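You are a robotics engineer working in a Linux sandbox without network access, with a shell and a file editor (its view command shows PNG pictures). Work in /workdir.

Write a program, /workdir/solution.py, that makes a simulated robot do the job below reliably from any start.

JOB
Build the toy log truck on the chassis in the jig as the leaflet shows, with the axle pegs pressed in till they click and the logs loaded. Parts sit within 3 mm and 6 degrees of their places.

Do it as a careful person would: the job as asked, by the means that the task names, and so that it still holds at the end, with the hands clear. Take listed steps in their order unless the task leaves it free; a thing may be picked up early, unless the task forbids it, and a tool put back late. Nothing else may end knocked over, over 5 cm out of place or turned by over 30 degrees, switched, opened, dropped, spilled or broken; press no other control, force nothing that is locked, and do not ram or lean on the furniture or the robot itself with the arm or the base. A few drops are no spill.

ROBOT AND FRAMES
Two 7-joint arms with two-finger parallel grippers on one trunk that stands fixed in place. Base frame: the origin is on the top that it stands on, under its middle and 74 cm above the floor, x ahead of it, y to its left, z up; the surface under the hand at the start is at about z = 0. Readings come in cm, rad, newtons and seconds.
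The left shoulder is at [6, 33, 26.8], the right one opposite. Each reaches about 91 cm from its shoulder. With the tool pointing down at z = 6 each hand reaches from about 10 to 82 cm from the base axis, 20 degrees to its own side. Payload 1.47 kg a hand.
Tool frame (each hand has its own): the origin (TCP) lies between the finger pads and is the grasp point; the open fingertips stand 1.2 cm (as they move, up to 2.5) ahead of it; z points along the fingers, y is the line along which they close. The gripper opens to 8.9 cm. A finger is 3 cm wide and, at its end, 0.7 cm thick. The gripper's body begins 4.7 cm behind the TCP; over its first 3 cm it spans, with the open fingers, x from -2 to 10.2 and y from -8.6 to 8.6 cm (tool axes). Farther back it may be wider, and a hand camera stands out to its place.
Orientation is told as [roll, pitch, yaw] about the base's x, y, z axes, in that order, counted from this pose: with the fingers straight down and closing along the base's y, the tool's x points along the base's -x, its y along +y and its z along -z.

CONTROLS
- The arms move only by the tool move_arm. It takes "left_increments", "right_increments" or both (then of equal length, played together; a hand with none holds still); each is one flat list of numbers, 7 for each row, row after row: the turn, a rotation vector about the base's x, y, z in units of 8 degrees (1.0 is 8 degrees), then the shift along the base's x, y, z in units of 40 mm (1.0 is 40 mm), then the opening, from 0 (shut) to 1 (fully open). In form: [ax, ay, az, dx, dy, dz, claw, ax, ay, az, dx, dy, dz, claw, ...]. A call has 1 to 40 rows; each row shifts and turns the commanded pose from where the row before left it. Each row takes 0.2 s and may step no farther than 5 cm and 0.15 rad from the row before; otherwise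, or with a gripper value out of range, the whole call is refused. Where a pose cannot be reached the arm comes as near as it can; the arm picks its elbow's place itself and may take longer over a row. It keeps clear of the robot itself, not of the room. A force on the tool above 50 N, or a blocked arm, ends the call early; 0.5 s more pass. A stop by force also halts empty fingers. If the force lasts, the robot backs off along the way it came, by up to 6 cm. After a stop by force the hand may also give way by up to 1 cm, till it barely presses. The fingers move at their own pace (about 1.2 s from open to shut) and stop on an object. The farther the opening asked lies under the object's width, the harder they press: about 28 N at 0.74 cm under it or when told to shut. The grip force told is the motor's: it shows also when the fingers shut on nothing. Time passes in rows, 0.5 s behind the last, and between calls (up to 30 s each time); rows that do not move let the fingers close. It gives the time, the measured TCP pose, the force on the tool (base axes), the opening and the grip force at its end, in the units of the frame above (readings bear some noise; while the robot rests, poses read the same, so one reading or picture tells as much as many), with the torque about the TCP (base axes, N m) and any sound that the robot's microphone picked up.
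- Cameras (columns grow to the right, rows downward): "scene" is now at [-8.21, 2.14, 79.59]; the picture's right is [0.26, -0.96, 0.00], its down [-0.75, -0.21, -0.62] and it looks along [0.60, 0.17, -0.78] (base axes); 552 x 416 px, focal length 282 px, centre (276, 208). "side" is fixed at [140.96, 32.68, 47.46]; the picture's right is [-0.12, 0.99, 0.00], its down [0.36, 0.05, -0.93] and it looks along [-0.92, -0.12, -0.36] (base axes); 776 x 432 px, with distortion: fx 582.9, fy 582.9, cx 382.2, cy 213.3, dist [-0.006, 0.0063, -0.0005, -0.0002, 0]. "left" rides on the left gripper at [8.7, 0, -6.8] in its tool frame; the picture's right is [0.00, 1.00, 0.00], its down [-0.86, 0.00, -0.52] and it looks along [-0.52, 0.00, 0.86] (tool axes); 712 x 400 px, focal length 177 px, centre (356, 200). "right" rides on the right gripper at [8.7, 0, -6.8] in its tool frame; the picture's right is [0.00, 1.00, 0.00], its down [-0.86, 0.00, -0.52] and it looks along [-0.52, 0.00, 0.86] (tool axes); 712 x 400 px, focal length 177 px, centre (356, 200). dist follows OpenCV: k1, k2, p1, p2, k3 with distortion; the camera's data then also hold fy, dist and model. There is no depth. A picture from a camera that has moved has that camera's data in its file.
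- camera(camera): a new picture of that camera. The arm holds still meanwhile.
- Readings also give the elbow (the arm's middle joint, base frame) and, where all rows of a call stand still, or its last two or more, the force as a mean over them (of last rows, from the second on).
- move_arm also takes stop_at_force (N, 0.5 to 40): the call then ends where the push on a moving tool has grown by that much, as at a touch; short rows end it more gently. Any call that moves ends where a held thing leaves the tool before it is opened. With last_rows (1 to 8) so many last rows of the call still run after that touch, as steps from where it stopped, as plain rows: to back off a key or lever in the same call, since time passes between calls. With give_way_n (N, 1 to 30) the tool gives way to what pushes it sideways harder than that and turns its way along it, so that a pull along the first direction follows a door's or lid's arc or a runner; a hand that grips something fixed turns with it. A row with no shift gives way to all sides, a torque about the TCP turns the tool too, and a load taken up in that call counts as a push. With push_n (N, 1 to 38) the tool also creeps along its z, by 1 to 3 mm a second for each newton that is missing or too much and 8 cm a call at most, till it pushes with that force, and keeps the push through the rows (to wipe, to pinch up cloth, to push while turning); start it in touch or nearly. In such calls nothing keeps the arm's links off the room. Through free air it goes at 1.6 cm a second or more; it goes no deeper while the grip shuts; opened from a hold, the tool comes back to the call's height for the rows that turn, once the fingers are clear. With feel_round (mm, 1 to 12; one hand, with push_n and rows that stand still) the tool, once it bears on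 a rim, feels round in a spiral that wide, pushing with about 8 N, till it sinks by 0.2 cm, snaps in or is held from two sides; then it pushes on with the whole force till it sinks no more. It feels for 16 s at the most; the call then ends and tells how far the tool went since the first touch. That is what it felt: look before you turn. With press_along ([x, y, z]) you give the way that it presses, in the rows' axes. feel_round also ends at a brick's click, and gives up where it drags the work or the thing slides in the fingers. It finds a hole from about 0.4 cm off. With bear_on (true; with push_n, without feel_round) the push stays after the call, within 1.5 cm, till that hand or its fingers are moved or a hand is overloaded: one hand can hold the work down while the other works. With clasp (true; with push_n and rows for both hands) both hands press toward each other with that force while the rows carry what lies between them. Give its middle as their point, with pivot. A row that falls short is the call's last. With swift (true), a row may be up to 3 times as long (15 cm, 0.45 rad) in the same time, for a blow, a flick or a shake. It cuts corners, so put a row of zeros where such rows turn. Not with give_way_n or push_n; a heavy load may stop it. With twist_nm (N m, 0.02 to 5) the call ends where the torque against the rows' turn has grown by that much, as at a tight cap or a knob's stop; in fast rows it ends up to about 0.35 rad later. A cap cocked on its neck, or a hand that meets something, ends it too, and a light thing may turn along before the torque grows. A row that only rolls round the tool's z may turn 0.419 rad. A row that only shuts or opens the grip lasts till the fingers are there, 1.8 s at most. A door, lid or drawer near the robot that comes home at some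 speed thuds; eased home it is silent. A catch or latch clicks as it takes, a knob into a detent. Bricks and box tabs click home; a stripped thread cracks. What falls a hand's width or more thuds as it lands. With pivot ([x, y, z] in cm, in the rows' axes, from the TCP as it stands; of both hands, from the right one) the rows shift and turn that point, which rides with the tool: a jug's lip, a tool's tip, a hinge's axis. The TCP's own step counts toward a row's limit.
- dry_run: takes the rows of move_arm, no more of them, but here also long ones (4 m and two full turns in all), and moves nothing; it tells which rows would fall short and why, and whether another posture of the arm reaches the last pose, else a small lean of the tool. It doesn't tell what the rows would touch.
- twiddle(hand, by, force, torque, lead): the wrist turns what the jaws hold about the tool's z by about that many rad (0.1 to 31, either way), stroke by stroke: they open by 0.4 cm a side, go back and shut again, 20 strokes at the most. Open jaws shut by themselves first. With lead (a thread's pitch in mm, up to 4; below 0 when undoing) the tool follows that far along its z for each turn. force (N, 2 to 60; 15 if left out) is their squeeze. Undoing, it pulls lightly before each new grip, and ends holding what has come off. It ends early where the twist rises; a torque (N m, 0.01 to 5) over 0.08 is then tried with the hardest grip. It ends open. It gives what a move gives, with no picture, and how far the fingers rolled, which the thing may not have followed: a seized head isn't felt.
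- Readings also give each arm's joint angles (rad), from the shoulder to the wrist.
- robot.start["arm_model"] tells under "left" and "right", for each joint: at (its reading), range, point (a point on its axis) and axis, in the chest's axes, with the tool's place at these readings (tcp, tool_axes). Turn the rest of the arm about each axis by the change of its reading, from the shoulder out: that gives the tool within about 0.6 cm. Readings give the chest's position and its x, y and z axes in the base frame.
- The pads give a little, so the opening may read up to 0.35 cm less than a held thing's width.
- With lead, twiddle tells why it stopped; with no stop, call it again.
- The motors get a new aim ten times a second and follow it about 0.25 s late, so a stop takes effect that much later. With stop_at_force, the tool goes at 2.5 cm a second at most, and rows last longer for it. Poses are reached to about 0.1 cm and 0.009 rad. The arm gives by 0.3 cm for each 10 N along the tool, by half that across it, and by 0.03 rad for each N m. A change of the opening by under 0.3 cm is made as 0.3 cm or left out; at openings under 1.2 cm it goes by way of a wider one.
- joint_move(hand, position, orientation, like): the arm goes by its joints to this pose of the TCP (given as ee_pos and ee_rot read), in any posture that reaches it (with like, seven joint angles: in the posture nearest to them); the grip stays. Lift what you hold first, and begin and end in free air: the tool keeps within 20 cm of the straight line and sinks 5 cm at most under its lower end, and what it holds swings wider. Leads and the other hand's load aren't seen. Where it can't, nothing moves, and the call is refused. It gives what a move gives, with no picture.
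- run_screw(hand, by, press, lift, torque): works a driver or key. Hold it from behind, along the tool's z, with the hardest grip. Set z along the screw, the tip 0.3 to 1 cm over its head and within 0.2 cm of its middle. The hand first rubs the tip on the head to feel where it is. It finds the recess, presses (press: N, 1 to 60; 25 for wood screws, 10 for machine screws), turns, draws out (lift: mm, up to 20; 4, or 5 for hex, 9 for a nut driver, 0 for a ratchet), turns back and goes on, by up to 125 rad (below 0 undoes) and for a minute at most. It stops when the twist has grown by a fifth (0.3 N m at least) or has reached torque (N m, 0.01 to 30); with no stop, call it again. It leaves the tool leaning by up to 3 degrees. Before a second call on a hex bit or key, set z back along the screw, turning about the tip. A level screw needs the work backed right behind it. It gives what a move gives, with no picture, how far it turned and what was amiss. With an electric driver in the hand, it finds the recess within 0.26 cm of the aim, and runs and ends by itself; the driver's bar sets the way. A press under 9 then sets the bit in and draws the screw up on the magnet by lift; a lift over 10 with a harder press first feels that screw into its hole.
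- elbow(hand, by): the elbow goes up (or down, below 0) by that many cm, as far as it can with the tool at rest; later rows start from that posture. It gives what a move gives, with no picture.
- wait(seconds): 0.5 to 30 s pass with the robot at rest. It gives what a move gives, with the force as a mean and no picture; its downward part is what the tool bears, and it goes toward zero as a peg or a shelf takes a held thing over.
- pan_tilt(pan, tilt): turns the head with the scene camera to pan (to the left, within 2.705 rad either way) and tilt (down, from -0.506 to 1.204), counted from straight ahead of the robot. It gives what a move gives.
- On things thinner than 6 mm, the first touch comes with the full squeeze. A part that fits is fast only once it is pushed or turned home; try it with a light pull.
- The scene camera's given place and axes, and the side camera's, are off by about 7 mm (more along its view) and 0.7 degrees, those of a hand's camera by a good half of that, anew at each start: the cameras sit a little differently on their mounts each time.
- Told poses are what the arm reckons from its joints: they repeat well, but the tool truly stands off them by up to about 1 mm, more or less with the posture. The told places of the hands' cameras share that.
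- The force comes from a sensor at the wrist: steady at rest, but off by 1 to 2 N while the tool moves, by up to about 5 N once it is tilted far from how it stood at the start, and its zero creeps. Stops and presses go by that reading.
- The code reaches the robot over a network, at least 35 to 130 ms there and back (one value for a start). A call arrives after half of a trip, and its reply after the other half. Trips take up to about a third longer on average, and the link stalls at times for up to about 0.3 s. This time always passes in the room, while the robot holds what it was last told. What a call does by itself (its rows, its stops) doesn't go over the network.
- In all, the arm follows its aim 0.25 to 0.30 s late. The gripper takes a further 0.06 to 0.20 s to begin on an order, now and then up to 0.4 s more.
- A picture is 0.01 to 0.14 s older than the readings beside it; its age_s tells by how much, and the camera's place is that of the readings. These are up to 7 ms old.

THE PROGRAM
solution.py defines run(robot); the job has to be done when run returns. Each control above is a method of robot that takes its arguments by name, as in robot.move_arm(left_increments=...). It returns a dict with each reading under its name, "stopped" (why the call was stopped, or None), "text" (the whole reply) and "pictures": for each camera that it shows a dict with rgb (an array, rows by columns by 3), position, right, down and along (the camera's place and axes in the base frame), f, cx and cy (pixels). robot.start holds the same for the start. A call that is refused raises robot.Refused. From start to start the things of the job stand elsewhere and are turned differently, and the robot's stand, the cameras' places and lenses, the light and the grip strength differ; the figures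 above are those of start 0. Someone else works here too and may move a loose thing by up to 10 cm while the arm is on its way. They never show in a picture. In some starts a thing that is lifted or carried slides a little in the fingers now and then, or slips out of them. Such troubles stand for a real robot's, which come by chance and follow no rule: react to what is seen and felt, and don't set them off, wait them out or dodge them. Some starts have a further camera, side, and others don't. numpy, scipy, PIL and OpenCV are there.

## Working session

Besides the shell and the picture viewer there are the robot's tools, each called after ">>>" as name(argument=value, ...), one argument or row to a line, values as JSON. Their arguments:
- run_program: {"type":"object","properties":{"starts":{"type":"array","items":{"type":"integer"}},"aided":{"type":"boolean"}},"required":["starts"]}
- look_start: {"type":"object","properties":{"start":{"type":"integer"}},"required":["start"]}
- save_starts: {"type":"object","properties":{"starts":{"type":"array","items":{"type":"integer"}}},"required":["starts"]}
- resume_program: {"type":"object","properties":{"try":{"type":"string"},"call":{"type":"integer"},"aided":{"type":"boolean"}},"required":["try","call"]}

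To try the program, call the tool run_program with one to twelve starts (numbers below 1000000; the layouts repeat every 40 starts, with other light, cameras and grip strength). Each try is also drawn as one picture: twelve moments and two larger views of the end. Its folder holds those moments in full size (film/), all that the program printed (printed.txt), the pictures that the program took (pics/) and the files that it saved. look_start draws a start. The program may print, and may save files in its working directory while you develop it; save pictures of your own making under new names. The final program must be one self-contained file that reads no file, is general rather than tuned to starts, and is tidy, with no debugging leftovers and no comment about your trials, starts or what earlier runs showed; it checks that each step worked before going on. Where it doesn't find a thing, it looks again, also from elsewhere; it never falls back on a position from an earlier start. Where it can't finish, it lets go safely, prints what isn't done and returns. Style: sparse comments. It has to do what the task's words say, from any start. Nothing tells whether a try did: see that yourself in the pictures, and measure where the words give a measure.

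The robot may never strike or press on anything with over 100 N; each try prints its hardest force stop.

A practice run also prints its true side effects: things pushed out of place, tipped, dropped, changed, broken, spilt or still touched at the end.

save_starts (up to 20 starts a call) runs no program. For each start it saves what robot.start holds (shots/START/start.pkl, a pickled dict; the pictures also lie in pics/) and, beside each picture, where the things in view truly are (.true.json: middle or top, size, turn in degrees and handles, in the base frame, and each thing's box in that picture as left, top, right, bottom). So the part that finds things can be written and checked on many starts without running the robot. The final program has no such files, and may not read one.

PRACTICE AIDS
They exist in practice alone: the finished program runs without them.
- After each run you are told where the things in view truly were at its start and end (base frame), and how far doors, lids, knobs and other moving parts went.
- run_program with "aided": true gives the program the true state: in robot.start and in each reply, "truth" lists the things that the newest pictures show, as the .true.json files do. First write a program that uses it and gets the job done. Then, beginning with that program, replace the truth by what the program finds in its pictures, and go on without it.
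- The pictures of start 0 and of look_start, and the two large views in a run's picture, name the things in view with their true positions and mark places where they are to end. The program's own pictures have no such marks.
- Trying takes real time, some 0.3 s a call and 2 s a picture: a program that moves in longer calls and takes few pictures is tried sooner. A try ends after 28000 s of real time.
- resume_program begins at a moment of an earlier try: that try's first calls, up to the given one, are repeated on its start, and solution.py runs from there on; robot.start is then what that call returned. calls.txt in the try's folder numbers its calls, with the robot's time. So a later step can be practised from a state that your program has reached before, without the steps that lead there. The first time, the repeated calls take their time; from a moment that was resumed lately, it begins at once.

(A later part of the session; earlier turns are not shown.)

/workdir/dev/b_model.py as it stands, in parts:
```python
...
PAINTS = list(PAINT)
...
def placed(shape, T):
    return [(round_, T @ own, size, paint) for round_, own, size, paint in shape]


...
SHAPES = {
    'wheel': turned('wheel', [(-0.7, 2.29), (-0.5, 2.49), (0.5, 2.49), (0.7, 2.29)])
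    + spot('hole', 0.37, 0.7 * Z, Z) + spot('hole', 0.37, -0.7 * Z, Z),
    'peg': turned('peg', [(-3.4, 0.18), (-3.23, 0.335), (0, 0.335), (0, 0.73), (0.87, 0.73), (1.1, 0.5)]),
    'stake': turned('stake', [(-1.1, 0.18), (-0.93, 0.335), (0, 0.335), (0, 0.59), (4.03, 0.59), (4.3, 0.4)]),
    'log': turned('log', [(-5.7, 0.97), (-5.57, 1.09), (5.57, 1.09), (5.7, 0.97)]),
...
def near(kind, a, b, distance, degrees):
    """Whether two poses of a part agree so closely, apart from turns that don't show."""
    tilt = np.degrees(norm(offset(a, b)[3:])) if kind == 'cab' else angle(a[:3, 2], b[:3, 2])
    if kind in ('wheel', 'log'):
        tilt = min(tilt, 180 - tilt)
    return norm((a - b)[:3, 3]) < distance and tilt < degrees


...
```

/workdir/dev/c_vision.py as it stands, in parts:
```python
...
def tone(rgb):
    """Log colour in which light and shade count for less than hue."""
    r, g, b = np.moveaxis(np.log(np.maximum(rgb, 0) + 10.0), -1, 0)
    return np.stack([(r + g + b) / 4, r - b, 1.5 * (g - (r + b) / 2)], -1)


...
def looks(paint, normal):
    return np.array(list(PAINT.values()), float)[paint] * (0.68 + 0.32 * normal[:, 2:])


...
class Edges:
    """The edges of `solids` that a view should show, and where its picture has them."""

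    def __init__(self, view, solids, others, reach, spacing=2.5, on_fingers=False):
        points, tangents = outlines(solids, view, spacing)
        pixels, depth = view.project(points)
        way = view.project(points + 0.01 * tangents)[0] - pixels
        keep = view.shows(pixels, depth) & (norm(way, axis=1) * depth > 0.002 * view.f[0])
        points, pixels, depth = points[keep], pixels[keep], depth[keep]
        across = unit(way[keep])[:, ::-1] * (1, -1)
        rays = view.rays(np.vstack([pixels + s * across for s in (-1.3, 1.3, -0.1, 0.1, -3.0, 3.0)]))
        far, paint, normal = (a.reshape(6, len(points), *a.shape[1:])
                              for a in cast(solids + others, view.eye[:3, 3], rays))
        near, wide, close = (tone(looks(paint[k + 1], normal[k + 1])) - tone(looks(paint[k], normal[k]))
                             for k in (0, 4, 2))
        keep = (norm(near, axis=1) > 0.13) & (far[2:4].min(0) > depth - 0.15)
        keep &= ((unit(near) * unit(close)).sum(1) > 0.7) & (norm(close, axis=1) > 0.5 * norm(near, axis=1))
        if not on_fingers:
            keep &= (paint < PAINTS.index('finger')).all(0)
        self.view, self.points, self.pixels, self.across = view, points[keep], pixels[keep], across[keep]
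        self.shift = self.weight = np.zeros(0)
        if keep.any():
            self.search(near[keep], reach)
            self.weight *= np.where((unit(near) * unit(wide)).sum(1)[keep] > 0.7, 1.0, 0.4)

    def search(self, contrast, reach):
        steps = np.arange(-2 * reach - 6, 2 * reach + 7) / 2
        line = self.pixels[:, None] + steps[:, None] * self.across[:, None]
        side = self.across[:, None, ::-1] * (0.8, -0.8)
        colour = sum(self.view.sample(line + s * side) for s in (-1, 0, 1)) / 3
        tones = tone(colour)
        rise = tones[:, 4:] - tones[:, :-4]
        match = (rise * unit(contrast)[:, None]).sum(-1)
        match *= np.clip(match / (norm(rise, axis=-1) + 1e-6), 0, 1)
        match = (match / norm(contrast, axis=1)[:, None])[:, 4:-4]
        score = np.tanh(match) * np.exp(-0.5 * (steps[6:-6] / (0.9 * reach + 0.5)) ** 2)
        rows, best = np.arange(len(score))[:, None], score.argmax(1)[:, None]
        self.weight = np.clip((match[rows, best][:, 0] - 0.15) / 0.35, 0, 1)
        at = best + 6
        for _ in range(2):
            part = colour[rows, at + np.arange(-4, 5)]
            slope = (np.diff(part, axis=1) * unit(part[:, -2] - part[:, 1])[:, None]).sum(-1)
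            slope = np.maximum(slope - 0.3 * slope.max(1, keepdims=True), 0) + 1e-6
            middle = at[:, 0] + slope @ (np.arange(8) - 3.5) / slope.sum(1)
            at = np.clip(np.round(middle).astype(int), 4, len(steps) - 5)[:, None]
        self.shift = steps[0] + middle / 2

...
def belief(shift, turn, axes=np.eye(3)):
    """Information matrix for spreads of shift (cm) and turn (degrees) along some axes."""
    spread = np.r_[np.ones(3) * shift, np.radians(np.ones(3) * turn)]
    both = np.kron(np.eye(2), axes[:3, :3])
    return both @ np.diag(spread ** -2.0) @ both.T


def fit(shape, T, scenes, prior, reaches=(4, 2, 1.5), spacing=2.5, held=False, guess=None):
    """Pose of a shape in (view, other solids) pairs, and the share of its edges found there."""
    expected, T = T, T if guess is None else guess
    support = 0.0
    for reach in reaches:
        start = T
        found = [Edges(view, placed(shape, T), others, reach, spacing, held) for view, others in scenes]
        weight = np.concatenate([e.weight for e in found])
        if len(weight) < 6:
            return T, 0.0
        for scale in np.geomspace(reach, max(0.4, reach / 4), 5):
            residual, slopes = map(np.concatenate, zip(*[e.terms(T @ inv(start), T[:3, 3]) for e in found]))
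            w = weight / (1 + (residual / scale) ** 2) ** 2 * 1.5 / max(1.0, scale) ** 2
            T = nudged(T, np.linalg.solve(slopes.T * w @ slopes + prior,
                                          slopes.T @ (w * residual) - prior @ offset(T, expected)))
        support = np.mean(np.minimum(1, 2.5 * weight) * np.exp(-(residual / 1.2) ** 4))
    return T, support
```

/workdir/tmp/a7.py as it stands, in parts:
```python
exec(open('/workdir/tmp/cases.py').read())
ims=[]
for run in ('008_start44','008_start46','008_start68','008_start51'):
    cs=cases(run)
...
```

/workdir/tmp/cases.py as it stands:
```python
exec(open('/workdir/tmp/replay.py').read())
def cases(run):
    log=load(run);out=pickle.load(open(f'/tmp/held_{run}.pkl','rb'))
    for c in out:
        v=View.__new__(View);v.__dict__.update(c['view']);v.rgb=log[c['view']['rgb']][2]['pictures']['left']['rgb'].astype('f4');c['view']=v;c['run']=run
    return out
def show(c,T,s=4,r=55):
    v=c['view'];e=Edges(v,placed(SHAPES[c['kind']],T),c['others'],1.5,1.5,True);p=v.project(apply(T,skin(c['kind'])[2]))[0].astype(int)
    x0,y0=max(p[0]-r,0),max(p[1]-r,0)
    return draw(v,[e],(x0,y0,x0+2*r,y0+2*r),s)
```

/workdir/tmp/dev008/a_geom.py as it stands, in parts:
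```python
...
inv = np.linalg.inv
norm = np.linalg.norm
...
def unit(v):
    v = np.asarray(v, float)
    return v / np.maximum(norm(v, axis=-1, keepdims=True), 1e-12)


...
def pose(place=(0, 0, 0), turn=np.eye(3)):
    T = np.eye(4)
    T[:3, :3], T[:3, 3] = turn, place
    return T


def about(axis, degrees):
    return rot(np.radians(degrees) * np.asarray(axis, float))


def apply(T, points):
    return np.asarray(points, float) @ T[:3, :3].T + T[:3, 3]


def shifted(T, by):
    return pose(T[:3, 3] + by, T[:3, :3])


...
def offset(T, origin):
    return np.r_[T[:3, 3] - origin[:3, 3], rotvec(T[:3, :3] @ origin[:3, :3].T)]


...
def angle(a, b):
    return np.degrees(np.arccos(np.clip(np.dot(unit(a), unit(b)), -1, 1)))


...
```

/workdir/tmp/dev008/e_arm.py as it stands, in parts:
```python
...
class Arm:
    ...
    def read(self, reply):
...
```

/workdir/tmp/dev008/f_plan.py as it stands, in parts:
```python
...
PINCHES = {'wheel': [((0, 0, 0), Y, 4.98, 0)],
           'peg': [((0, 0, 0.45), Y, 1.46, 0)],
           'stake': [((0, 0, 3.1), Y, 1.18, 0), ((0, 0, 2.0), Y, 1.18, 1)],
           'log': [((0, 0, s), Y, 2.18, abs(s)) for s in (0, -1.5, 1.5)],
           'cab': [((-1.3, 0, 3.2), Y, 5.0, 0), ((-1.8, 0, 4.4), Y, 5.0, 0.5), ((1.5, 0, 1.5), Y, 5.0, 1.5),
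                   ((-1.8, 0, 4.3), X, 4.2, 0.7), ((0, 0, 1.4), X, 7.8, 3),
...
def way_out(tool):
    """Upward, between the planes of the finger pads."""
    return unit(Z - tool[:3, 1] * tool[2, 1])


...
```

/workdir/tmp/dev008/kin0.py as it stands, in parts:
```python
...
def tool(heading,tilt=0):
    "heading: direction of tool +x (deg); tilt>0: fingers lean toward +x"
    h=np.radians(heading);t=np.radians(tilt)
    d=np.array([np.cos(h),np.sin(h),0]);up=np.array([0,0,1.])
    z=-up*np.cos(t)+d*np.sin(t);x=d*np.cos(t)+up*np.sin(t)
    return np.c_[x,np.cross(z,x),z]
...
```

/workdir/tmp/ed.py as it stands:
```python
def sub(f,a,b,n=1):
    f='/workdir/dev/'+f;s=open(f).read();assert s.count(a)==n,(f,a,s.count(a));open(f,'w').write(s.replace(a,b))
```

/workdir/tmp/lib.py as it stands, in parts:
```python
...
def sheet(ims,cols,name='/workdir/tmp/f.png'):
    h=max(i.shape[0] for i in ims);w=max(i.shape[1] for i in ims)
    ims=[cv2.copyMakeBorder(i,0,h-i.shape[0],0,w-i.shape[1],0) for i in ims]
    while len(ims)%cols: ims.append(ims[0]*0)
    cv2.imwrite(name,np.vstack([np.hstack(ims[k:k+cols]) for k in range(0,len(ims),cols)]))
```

View /workdir/tmp/f.png

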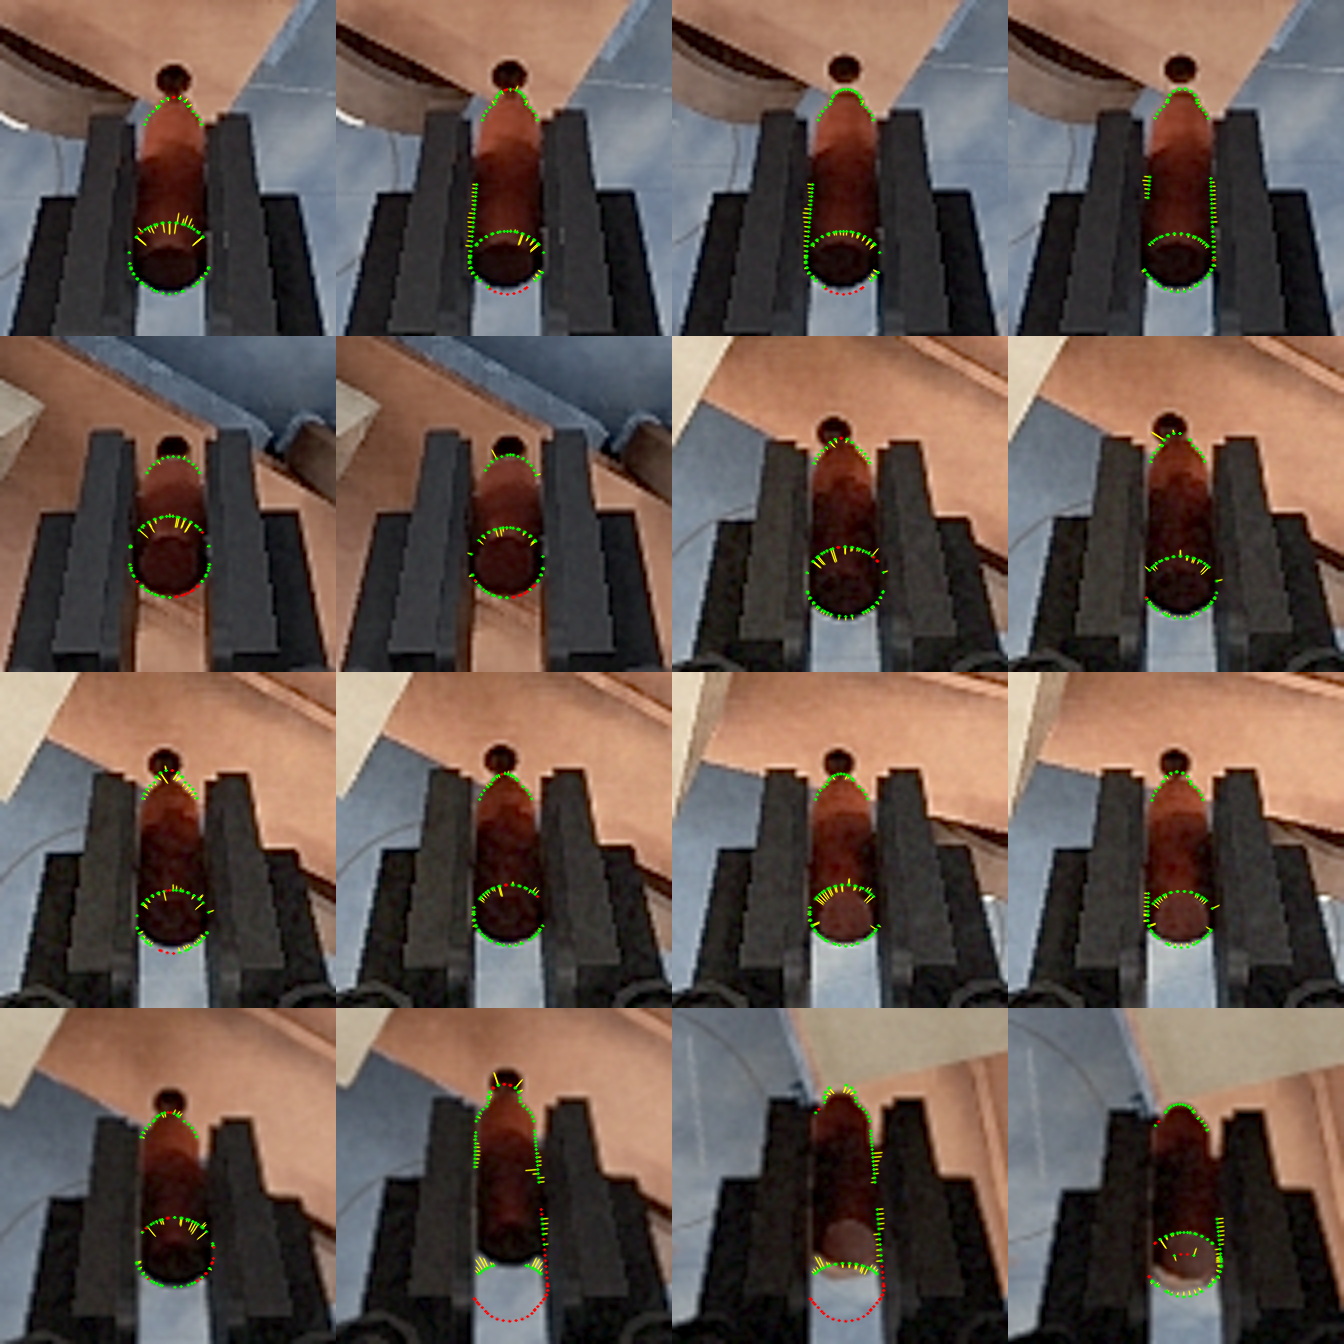

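```bash
cd /workdir && export OMP_NUM_THREADS=1 OPENBLAS_NUM_THREADS=1 && python3 - <<'E'
exec(open('tmp/ed.py').read())
sub('c_vision.py',"""        if not on_fingers:
            keep &= (paint < PAINTS.index('finger')).all(0)
""","""        keep &= (paint < PAINTS.index('finger')).all(0)
        if shaded:
            keep &= paint[0] != paint[1]
""")
sub('c_vision.py',"spacing=2.5, on_fingers=False)","spacing=2.5, shaded=False)")
sub('c_vision.py',"held=False, guess=None","shaded=False, guess=None")
sub('c_vision.py',"reach, spacing, held)","reach, spacing, shaded)")
sub('c_vision.py','''    """The edges of `solids` that a view should show, and where its picture has them."""''','''    """The edges of `solids` that a view should show, and where its picture has them.

    Of a `shaded` thing only the outline counts.
    """''')
E
cat > tmp/a8.py <<'E'
exec(open('/workdir/tmp/cases.py').read())
import collections
old=['table','board','jig','chassis','hole','wheel','peg','stake','log','cab','finger','hand']
def fix(c): c['others']=[(a,b,s,PAINTS.index(old[p])) for a,b,s,p in c['others']];return c
res=collections.defaultdict(list);ims=[]
for run in ('008_start44','008_start46','008_start68','008_start51'):
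    cs=cases(run);bad=False
    for c in cs:
        if c['tag']=='pick': bad=False
        if c['tag']=='SLID': bad=True
        if c['tag']!='held' or bad: continue
        fix(c);v=c['view'];T=c['ref'];k=c['kind']
        n=len(Edges(v,placed(SHAPES[k],T),c['others'],2,1.5,True).weight)
        S,sup=fit(SHAPES[k],T,[(v,c['others'])],belief((0.04,0.05,0.04),(.5,2,.5),v.tool),(4,2,1.5),1.5,True)
        L,sup2=fit(SHAPES[k],T,[(v,c['others'])],belief((0.06,0.05,0.4),(.5,10,.5),v.tool),(6,3,1.5),1.5,True)
        d=offset(inv(v.tool)@L,inv(v.tool)@T)
        res[k].append([n,c['value'],sup,sup2,*d[:3],np.degrees(d[4])])
        if sup<.6 or norm(d[:3])>.2: print(run,c['call'],k,np.array(res[k][-1]).round(2));ims.append(show(c,T,3,55))
for k,r in res.items(): print(k,len(r),'\n',np.percentile(r,[0,50,100],axis=0).round(2))
sheet(ims[:12],4)
E
python3 tmp/a8.py
```

```text
008_start44 369 log [117.     0.48   0.48   0.49  -0.     0.01  -0.06   0.16]
008_start46 134 peg [115.     0.69   0.82   0.9    0.    -0.06  -0.24   2.54]
008_start68 264 stake [29.    0.35  0.39  0.38 -0.   -0.01  0.01  0.05]
008_start68 286 stake [26.    0.46  0.51  0.52 -0.   -0.    0.01  2.32]
008_start51 375 stake [44.    0.81  0.86  0.91  0.01 -0.03  0.29  1.74]
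008_start51 414 log [117.     0.54   0.58   0.58   0.    -0.02  -0.01   0.21]
wheel 23 
 [[ 97.     0.52   0.66   0.67  -0.05  -0.03  -0.03  -3.02]
 [157.     0.82   0.97   0.97  -0.01  -0.     0.01   0.4 ]
 [196.     0.91   1.     1.     0.06   0.02   0.08   3.82]]
peg 16 
 [[ 81.     0.65   0.74   0.75   0.    -0.06  -0.24  -2.73]
 [101.     0.71   0.83   0.86   0.01  -0.    -0.03   0.44]
 [120.     0.82   0.93   0.94   0.06   0.04   0.07   4.23]]
cab 13 
 [[129.     0.67   0.81   0.81  -0.05  -0.03  -0.14  -1.06]
 [156.     0.84   0.86   0.86  -0.01   0.    -0.    -0.49]
 [234.     0.86   0.98   0.98   0.03   0.01   0.02   0.94]]
stake 16 
 [[23.    0.35  0.39  0.38 -0.   -0.03 -0.09 -0.54]
 [27.    0.55  0.91  0.91 -0.   -0.    0.02  0.32]
 [44.    0.86  1.    1.    0.01  0.01  0.29  2.32]]
log 6 
 [[ 53.     0.47   0.48   0.49  -0.    -0.02  -0.06  -0.03]
 [117.     0.53   0.75   0.75   0.     0.    -0.06   0.37]
 [181.     0.82   0.81   0.81   0.03   0.01  -0.01   0.63]]
```

View /workdir/tmp/f.png

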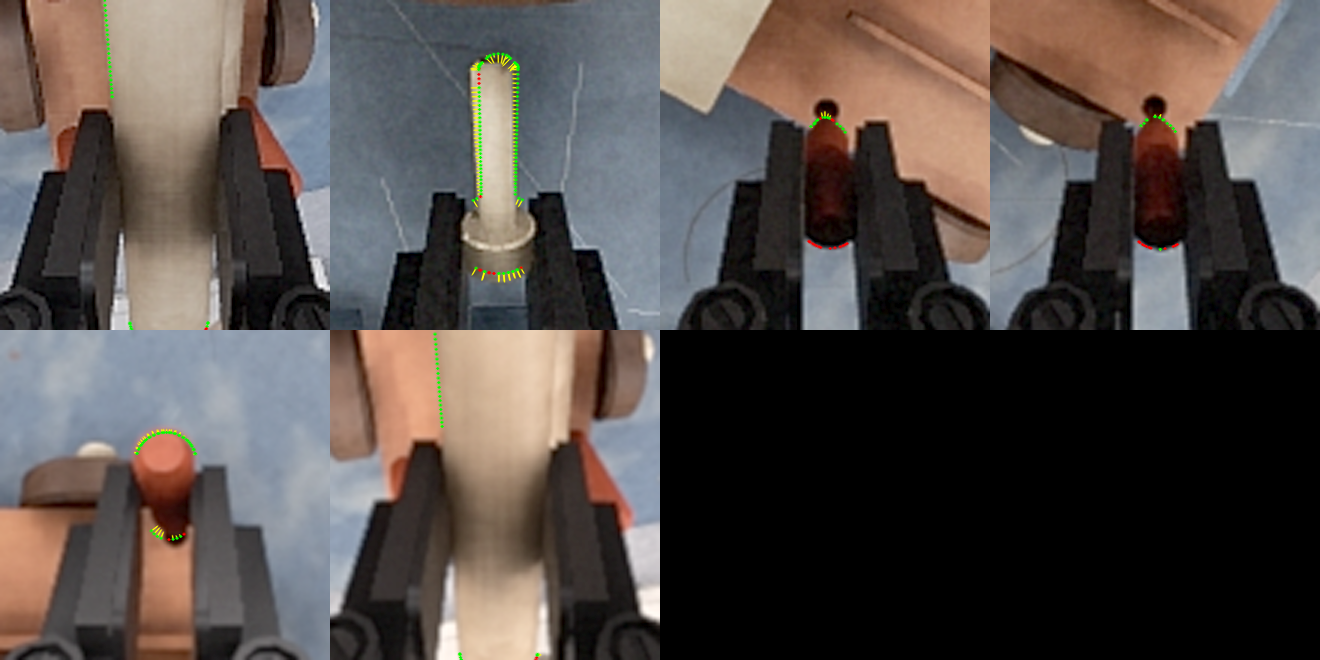

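```bash
cd /workdir && export OMP_NUM_THREADS=1 OPENBLAS_NUM_THREADS=1 && python3 - <<'E'
exec(open('tmp/ed.py').read())
sub('c_vision.py',"""        if shaded:
            keep &= paint[0] != paint[1]
""","""        contrasts = [near]
        if shaded:
            keep &= paint[0] != paint[1]
            light = np.where(far[:2] < far[1::-1], 0.25, 1.0)[..., None]
            contrasts.append(tone(light[1] * looks(paint[1], normal[1])) - tone(light[0] * looks(paint[0], normal[0])))
""")
sub('c_vision.py',"self.search(near[keep], reach)","self.search(np.array(contrasts)[:, keep, None], reach)")
sub('c_vision.py',"def search(self, contrast, reach)","def search(self, contrasts, reach)")
sub('c_vision.py',"(rise * unit(contrast)[:, None]).sum(-1)","(rise * unit(contrasts)).sum(-1)")
sub('c_vision.py',"(match / norm(contrast, axis=1)[:, None])[:, 4:-4]","(match / np.maximum(norm(contrasts, axis=-1), norm(contrasts[0], axis=-1) / 2)).max(0)[:, 4:-4]")
E
python3 tmp/a8.py | tail -22
cat > tmp/a9.py <<'E'
exec(open('/workdir/tmp/cases.py').read())
import collections
old=['table','board','jig','chassis','hole','wheel','peg','stake','log','cab','finger','hand']
def fix(c): c['others']=[(a,b,s,PAINTS.index(old[p])) for a,b,s,p in c['others']];return c
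def pivot(kind,tool,T):
    return pose(apply(T,PINCHES[kind][0][0]),tool[:3,:3])
def estimate(kind,T,v,others):
    scenes=[(v,others)]
    best,support=fit(SHAPES[kind],T,scenes,belief((0.04,0.05,0.04),(.5,2,.5),v.tool),(4,2,1.5),1.5,True)
    up=way_out(v.tool);P=pose(apply(T,PINCHES[kind][0][0]),np.column_stack([np.cross(v.tool[:3,1],up),v.tool[:3,1],up]))
    shape=placed(SHAPES[kind],inv(P)@T);loose=belief((0.08,0.03,0.5),(.5,12,.5),P)
    most,slid=support+0.12,False
    for drop,pitch in (itertools.product((0,.5,1),(0,-10,10,-22,22)) if support<.75 else [(0,0)]):
        S,s=fit(shape,P,scenes,loose,(6,3,1.5),1.5,True,P@pose((0,0,-drop),about(Y,pitch)));S=S@inv(P)@T
        s-=0.002*abs(pitch)+.03*drop
        if s>most and not near(kind,S,T,.15,2.5): best,most,slid=S,s,True
    return best,slid,support,most
rng=np.random.default_rng(0);res=collections.defaultdict(list)
for run in ('008_start44','008_start46','008_start68','008_start51'):
    cs=cases(run);bad=False
    for c in cs:
        if c['tag']=='pick': bad=False
        if c['tag']=='SLID': bad=True
        if c['tag']!='held' or bad: continue
        fix(c);v=c['view'];k=c['kind']
        if len(res[k])>=40: continue
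        N,slid,s0,_=estimate(k,c['ref'],v,c['others'])
        if slid: print('false',run,c['call'],k,s0);continue
        for drop,pitch in ((.2,0),(.5,0),(0,6),(.3,-10),(.7,12)):
            P=pivot(k,v.tool,N);T=shifted(P@pose(turn=about(Y,pitch))@inv(P)@N,drop*way_out(v.tool))
            S,slid,s0,s1=estimate(k,T,v,c['others'])
            tip={'peg':(0,0,-3.4),'stake':(0,0,-1.1)}.get(k,(0,0,0))
            res[k].append([drop,pitch,slid,s0,norm(apply(S,tip)-apply(N,tip)),angle(S[:3,2],N[:3,2])])
for k,r in res.items():
    r=np.array(r);print(k)
    for j in range(5): x=r[j::5];print('  ',x[0,:2],'slid',x[:,2].mean().round(1),'s0',x[:,3].mean().round(2),'err',np.sort(x[:,4]).round(2),np.sort(x[:,5]).round()[[len(x)//2,-1]])
E
python3 tmp/a9.py
```

```text
008_start46 134 peg [115.     0.69   0.89   0.94   0.    -0.05  -0.24   2.49]
008_start51 414 log [117.     0.54   0.58   0.58   0.    -0.02  -0.01   0.21]
wheel 23 
 [[ 97.     0.52   0.66   0.67  -0.06  -0.03  -0.03  -3.  ]
 [157.     0.82   0.99   0.99  -0.01  -0.     0.01   0.48]
 [196.     0.91   1.     1.     0.06   0.02   0.08   3.82]]
peg 16 
 [[ 81.     0.65   0.89   0.92  -0.01  -0.05  -0.24  -2.13]
 [101.     0.71   0.97   0.97   0.    -0.01   0.    -0.9 ]
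 [120.     0.82   1.     1.     0.06   0.03   0.09   4.59]]
cab 13 
 [[129.     0.67   0.81   0.81  -0.05  -0.03  -0.13  -1.06]
 [156.     0.84   0.86   0.86  -0.01   0.    -0.    -0.49]
 [234.     0.86   0.98   0.98   0.03   0.01   0.02   0.92]]
stake 16 
 [[23.    0.35  0.83  0.84 -0.01 -0.03 -0.1  -1.99]
 [27.    0.55  0.95  0.94 -0.   -0.    0.    0.17]
 [44.    0.86  1.    1.    0.    0.01  0.09  1.49]]
log 6 
 [[ 53.     0.47   0.48   0.49  -0.    -0.02  -0.06  -0.03]
 [117.     0.53   0.74   0.74   0.     0.    -0.06   0.37]
 [181.     0.82   0.81   0.81   0.03   0.01  -0.01   0.63]]
wheel
   [0.2 0. ] slid 0.1 s0 0.86 err [0.01 0.07 0.08 0.08 0.08 0.1  0.1  0.1 ] [1. 2.]
   [0.5 0. ] slid 1.0 s0 0.36 err [0.01 0.01 0.01 0.02 0.02 0.02 0.03 0.03] [0. 1.]
   [0. 6.] slid 0.0 s0 0.89 err [0.   0.01 0.01 0.01 0.02 0.02 0.02 0.03] [1. 1.]
   [  0.3 -10. ] slid 0.5 s0 0.7 err [0.01 0.02 0.02 0.02 0.16 0.18 0.23 0.23] [3. 5.]
   [ 0.7 12. ] slid 1.0 s0 0.42 err [0.01 0.01 0.01 0.02 0.02 0.02 0.03 0.03] [0. 0.]
peg
   [0.2 0. ] slid 0.0 s0 0.95 err [0.09 0.09 0.1  0.1  0.2  0.2  0.21 0.23] [2. 2.]
   [0.5 0. ] slid 1.0 s0 0.6 err [0.01 0.01 0.02 0.03 0.16 0.17 0.18 0.21] [1. 2.]
   [0. 6.] slid 0.0 s0 0.95 err [0.03 0.03 0.04 0.05 0.17 0.3  0.32 0.32] [2. 5.]
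   [  0.3 -10. ] slid 1.0 s0 0.73 err [0.01 0.01 0.02 0.02 0.13 0.14 0.17 0.19] [1. 2.]
   [ 0.7 12. ] slid 1.0 s0 0.59 err [0.01 0.01 0.03 0.06 0.19 0.19 0.2  0.29] [1. 3.]
cab
   [0.2 0. ] slid 0.0 s0 0.92 err [0.03 0.11 0.11 0.11 0.11 0.11 0.12 0.12] [2. 2.]
   [0.5 0. ] slid 1.0 s0 0.51 err [0.   0.02 0.03 0.03 0.06 0.07 0.19 0.55] [1. 1.]
   [0. 6.] slid 0.9 s0 0.76 err [0.   0.01 0.01 0.01 0.05 0.15 0.35 0.55] [1. 8.]
   [  0.3 -10. ] slid 0.9 s0 0.6 err [0.01 0.03 0.04 0.04 0.06 0.07 0.07 0.67] [1. 6.]
   [ 0.7 12. ] slid 1.0 s0 0.34 err [0.   0.01 0.02 0.02 0.03 0.06 0.15 0.55] [1. 1.]
stake
   [0.2 0. ] slid 0.1 s0 0.94 err [0.03 0.18 0.18 0.18 0.19 0.19 0.19 0.2 ] [2. 2.]
   [0.5 0. ] slid 0.8 s0 0.39 err [0.02 0.03 0.03 0.04 0.05 0.06 0.49 0.49] [0. 3.]
   [0. 6.] slid 0.8 s0 0.59 err [0.02 0.03 0.03 0.04 0.04 0.06 0.42 0.43] [1. 5.]
   [  0.3 -10. ] slid 0.8 s0 0.74 err [0.03 0.03 0.05 0.05 0.06 0.19 0.81 0.84] [ 1. 11.]
   [ 0.7 12. ] slid 0.9 s0 0.37 err [0.03 0.04 0.04 0.05 0.06 0.06 0.09 1.16] [ 1. 10.]
log
   [0.2 0. ] slid 0.0 s0 0.67 err [0.12 0.17 0.19 0.19 0.19 0.19] [2. 2.]
   [0.5 0. ] slid 1.0 s0 0.23 err [0.04 0.05 0.05 0.06 0.4  0.43] [0. 5.]
   [0. 6.] slid 0.0 s0 0.68 err [0.02 0.02 0.03 0.03 0.03 0.03] [0. 0.]
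   [  0.3 -10. ] slid 1.0 s0 0.25 err [0.01 0.03 0.05 0.06 0.12 0.12] [0. 1.]
   [ 0.7 12. ] slid 0.7 s0 0.46 err [0.05 0.06 0.06 0.08 0.72 0.73] [1. 8.]
```

```bash
cd /workdir && cat tmp/fake.py
```

```text
"""kinematic stand-in robot: python3 tmp/fake.py LAYOUT"""
import sys,os,pickle
sys.path.insert(0,'/workdir/tmp');import truth
import importlib.util
spec=importlib.util.spec_from_file_location('sol','/workdir/solution.py');S=importlib.util.module_from_spec(spec);spec.loader.exec_module(S)
globals().update({k:v for k,v in vars(S).items() if not k.startswith('__')})
NOM=pose((8.64,0,-6.86),Rotation.from_matrix(np.array([[0,-.8557,-.5174],[1,0,0],[0,-.5174,.8557]])).as_matrix())
def cab_pose(i):
    t=[t for t in truth.things(i) if 'cab' in t['name']][0]
    d=np.array(t['centre'])-truth.origin(i)-4*truth.U;out=truth.U if d@truth.U-14.5>-(d@truth.V)-35 else -truth.V
    R=about(np.cross(Z,out),t['tilt'])@about(Z,t['yaw']-90)
    return pose(np.array(t['centre'])-2.9*R[:,2],R),t
class Fake:
    class Refused(Exception): pass
    def __init__(s,i,hook=None):
        s.start=pickle.load(open(f'/workdir/shots/{i}/start.pkl','rb'));s.hook=hook;s.heard=None;s.n=0
        s.J=pose(truth.origin(i)+4*truth.U,about(Z,45));s.t=0
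        s.T={h:pose(s.start[h+'_ee_pos'],Rotation.from_euler('xyz',s.start[h+'_ee_rot']).as_matrix()@DOWN) for h in('left','right')}
        s.w={'left':8.87,'right':8.87};s.held=None;s.f=0
        s.parts=[[k,s.J@T] for k in HOLDERS for T in HOLDERS[k]]+[['cab',cab_pose(i)[0]]]
        s.M=pose((.3,.14,-.5),rot([.006,0,.006]));s.start['truth']=truth.things(i)
    def reply(s,stop=None):
        r={'stopped':stop,'text':'','t':s.t,'heard':s.heard};s.heard=None
        for h,T in s.T.items():
            r.update({h+'_ee_pos':T[:3,3].round(2).tolist(),h+'_ee_rot':Rotation.from_matrix(T[:3,:3]@DOWN).as_euler('xyz').round(3).tolist(),h+'_force':[0,0,0],h+'_width':s.w[h],h+'_grasp_force':28 if s.held else 0})
        return r
    def wait(s,seconds): s.t+=seconds;return s.reply()
    def dry_run(s,**k): return {'text':'fake'}
    def pan_tilt(s,**k): return s.reply()
    def joint_move(s,hand,position,orientation,like=None):
        s.T[hand]=pose(position,Rotation.from_euler('xyz',orientation).as_matrix()@DOWN);s.t+=4;return s.reply()
    def move_arm(s,left_increments=None,right_increments=None,stop_at_force=None):
        h='left' if left_increments else 'right';rows=np.reshape(left_increments or right_increments,(-1,7));s.t+=.65
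        assert len(rows)<=40
        for r in rows:
            assert norm(r[3:6])*4<=5 and norm(r[:3])*np.radians(8)<=.15 and 0<=r[6]<=1,r
            s.t+=max(.2,norm(r[3:6])*4/2.5 if stop_at_force else 0)
            s.T[h]=T=nudged(s.T[h],np.r_[r[3:6]*4,r[:3]*np.radians(8)]);w=r[6]*8.88
            if h!='left': continue
            if abs(w-s.w[h])>.3 and not r[:6].any(): s.t+=1
            if s.held and w>s.w[h]:
                p=s.held[0];s.held=None;L=inv(s.J)@p[1];low=apply(L,part_points(p[0]))[:,2].min()
                if low<1.4: L=shifted(L,(1.4-low)*Z)
                for kind,g in STEPS:
                    if kind==p[0]!='peg' and near(kind,L,g,1.5 if kind=='log' else .5,4) and abs(L[1,3]-g[1,3])<.3: L=shifted(L,(g-L)[:3,3]*(0 if kind=='log' else 1,1,1))
                p[1]=s.J@L
            if not s.held and w<s.w[h]:
                for p in s.parts:
                    for pt,cl,wd,_ in PINCHES[p[0]]:
                        q=apply(inv(T)@p[1],pt)
                        if not s.held and w<wd<s.w[h]+.01 and abs(q[0])<1.5 and abs(q[1])<1.6 and -1<q[2]<finger_reach(wd) and (p[0]!='cab' or abs((p[1][:3,:3]@cl)@T[:3,1])>.8):
                            if p[0]=='cab':
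                                c=p[1][:3,:3]@cl;P=pose(apply(p[1],pt));p[1]=P@pose(turn=turn_onto(c*np.sign(c@T[:3,1]),T[:3,1]))@inv(P)@p[1]
                            s.held=(p,inv(T)@p[1]);s.w[h]=wd
            if s.held: s.held[0][1]=T@s.held[1]
            else: s.w[h]=w
            if not s.held and s.w[h]<.1:
                for p in s.parts:
                    for kind,g in STEPS[4:8]:
                        g=s.J@g;q=apply(inv(g),T[:3,3]);o=standing_out(p[1],g)
                        if p[0]=='peg' and o<3 and T[2,3]<6 and abs(np.hypot(q[0],q[1])-1.1)<.5 and 0<q[2]-2.4<o+.2:
                            p[1]=shifted(g,max(q[2]-2.6,-.1)*g[:3,2])
                            if q[2]-2.6<-.05<o: s.heard='snap'
            if s.hook:
                stop=s.hook(s)
                if stop: return s.reply(stop)
        return s.reply()
    def camera(s,camera):
        E=s.T[camera]@NOM;pic=dict(position=E[:3,3],right=E[:3,0],down=E[:3,1],along=E[:3,2],f=176.6,cx=356,cy=200,rgb=np.zeros((400,712,3),'u1'))
        v=View(pic,s.M);px=np.stack(np.meshgrid(np.arange(712.),np.arange(400.)),-1).reshape(-1,2)
        sol=placed(JIG,s.J)+placed(gripper(s.w[camera]),s.T[camera])+[x for k,T in s.parts for x in placed(SHAPES[k],T)]
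        d,p,n=cast(sol,v.eye[:3,3],v.rays(px))
        pic['rgb']=cv2.GaussianBlur(looks(p,n).reshape(400,712,3),None,.7).astype('u1')
        return {'pictures':{camera:pic},'stopped':None,'text':''}
if __name__=='__main__':
    d='/tmp/fake/'+sys.argv[1];os.makedirs(d,exist_ok=True);os.chdir(d);S.run(Fake(int(sys.argv[1])))
```

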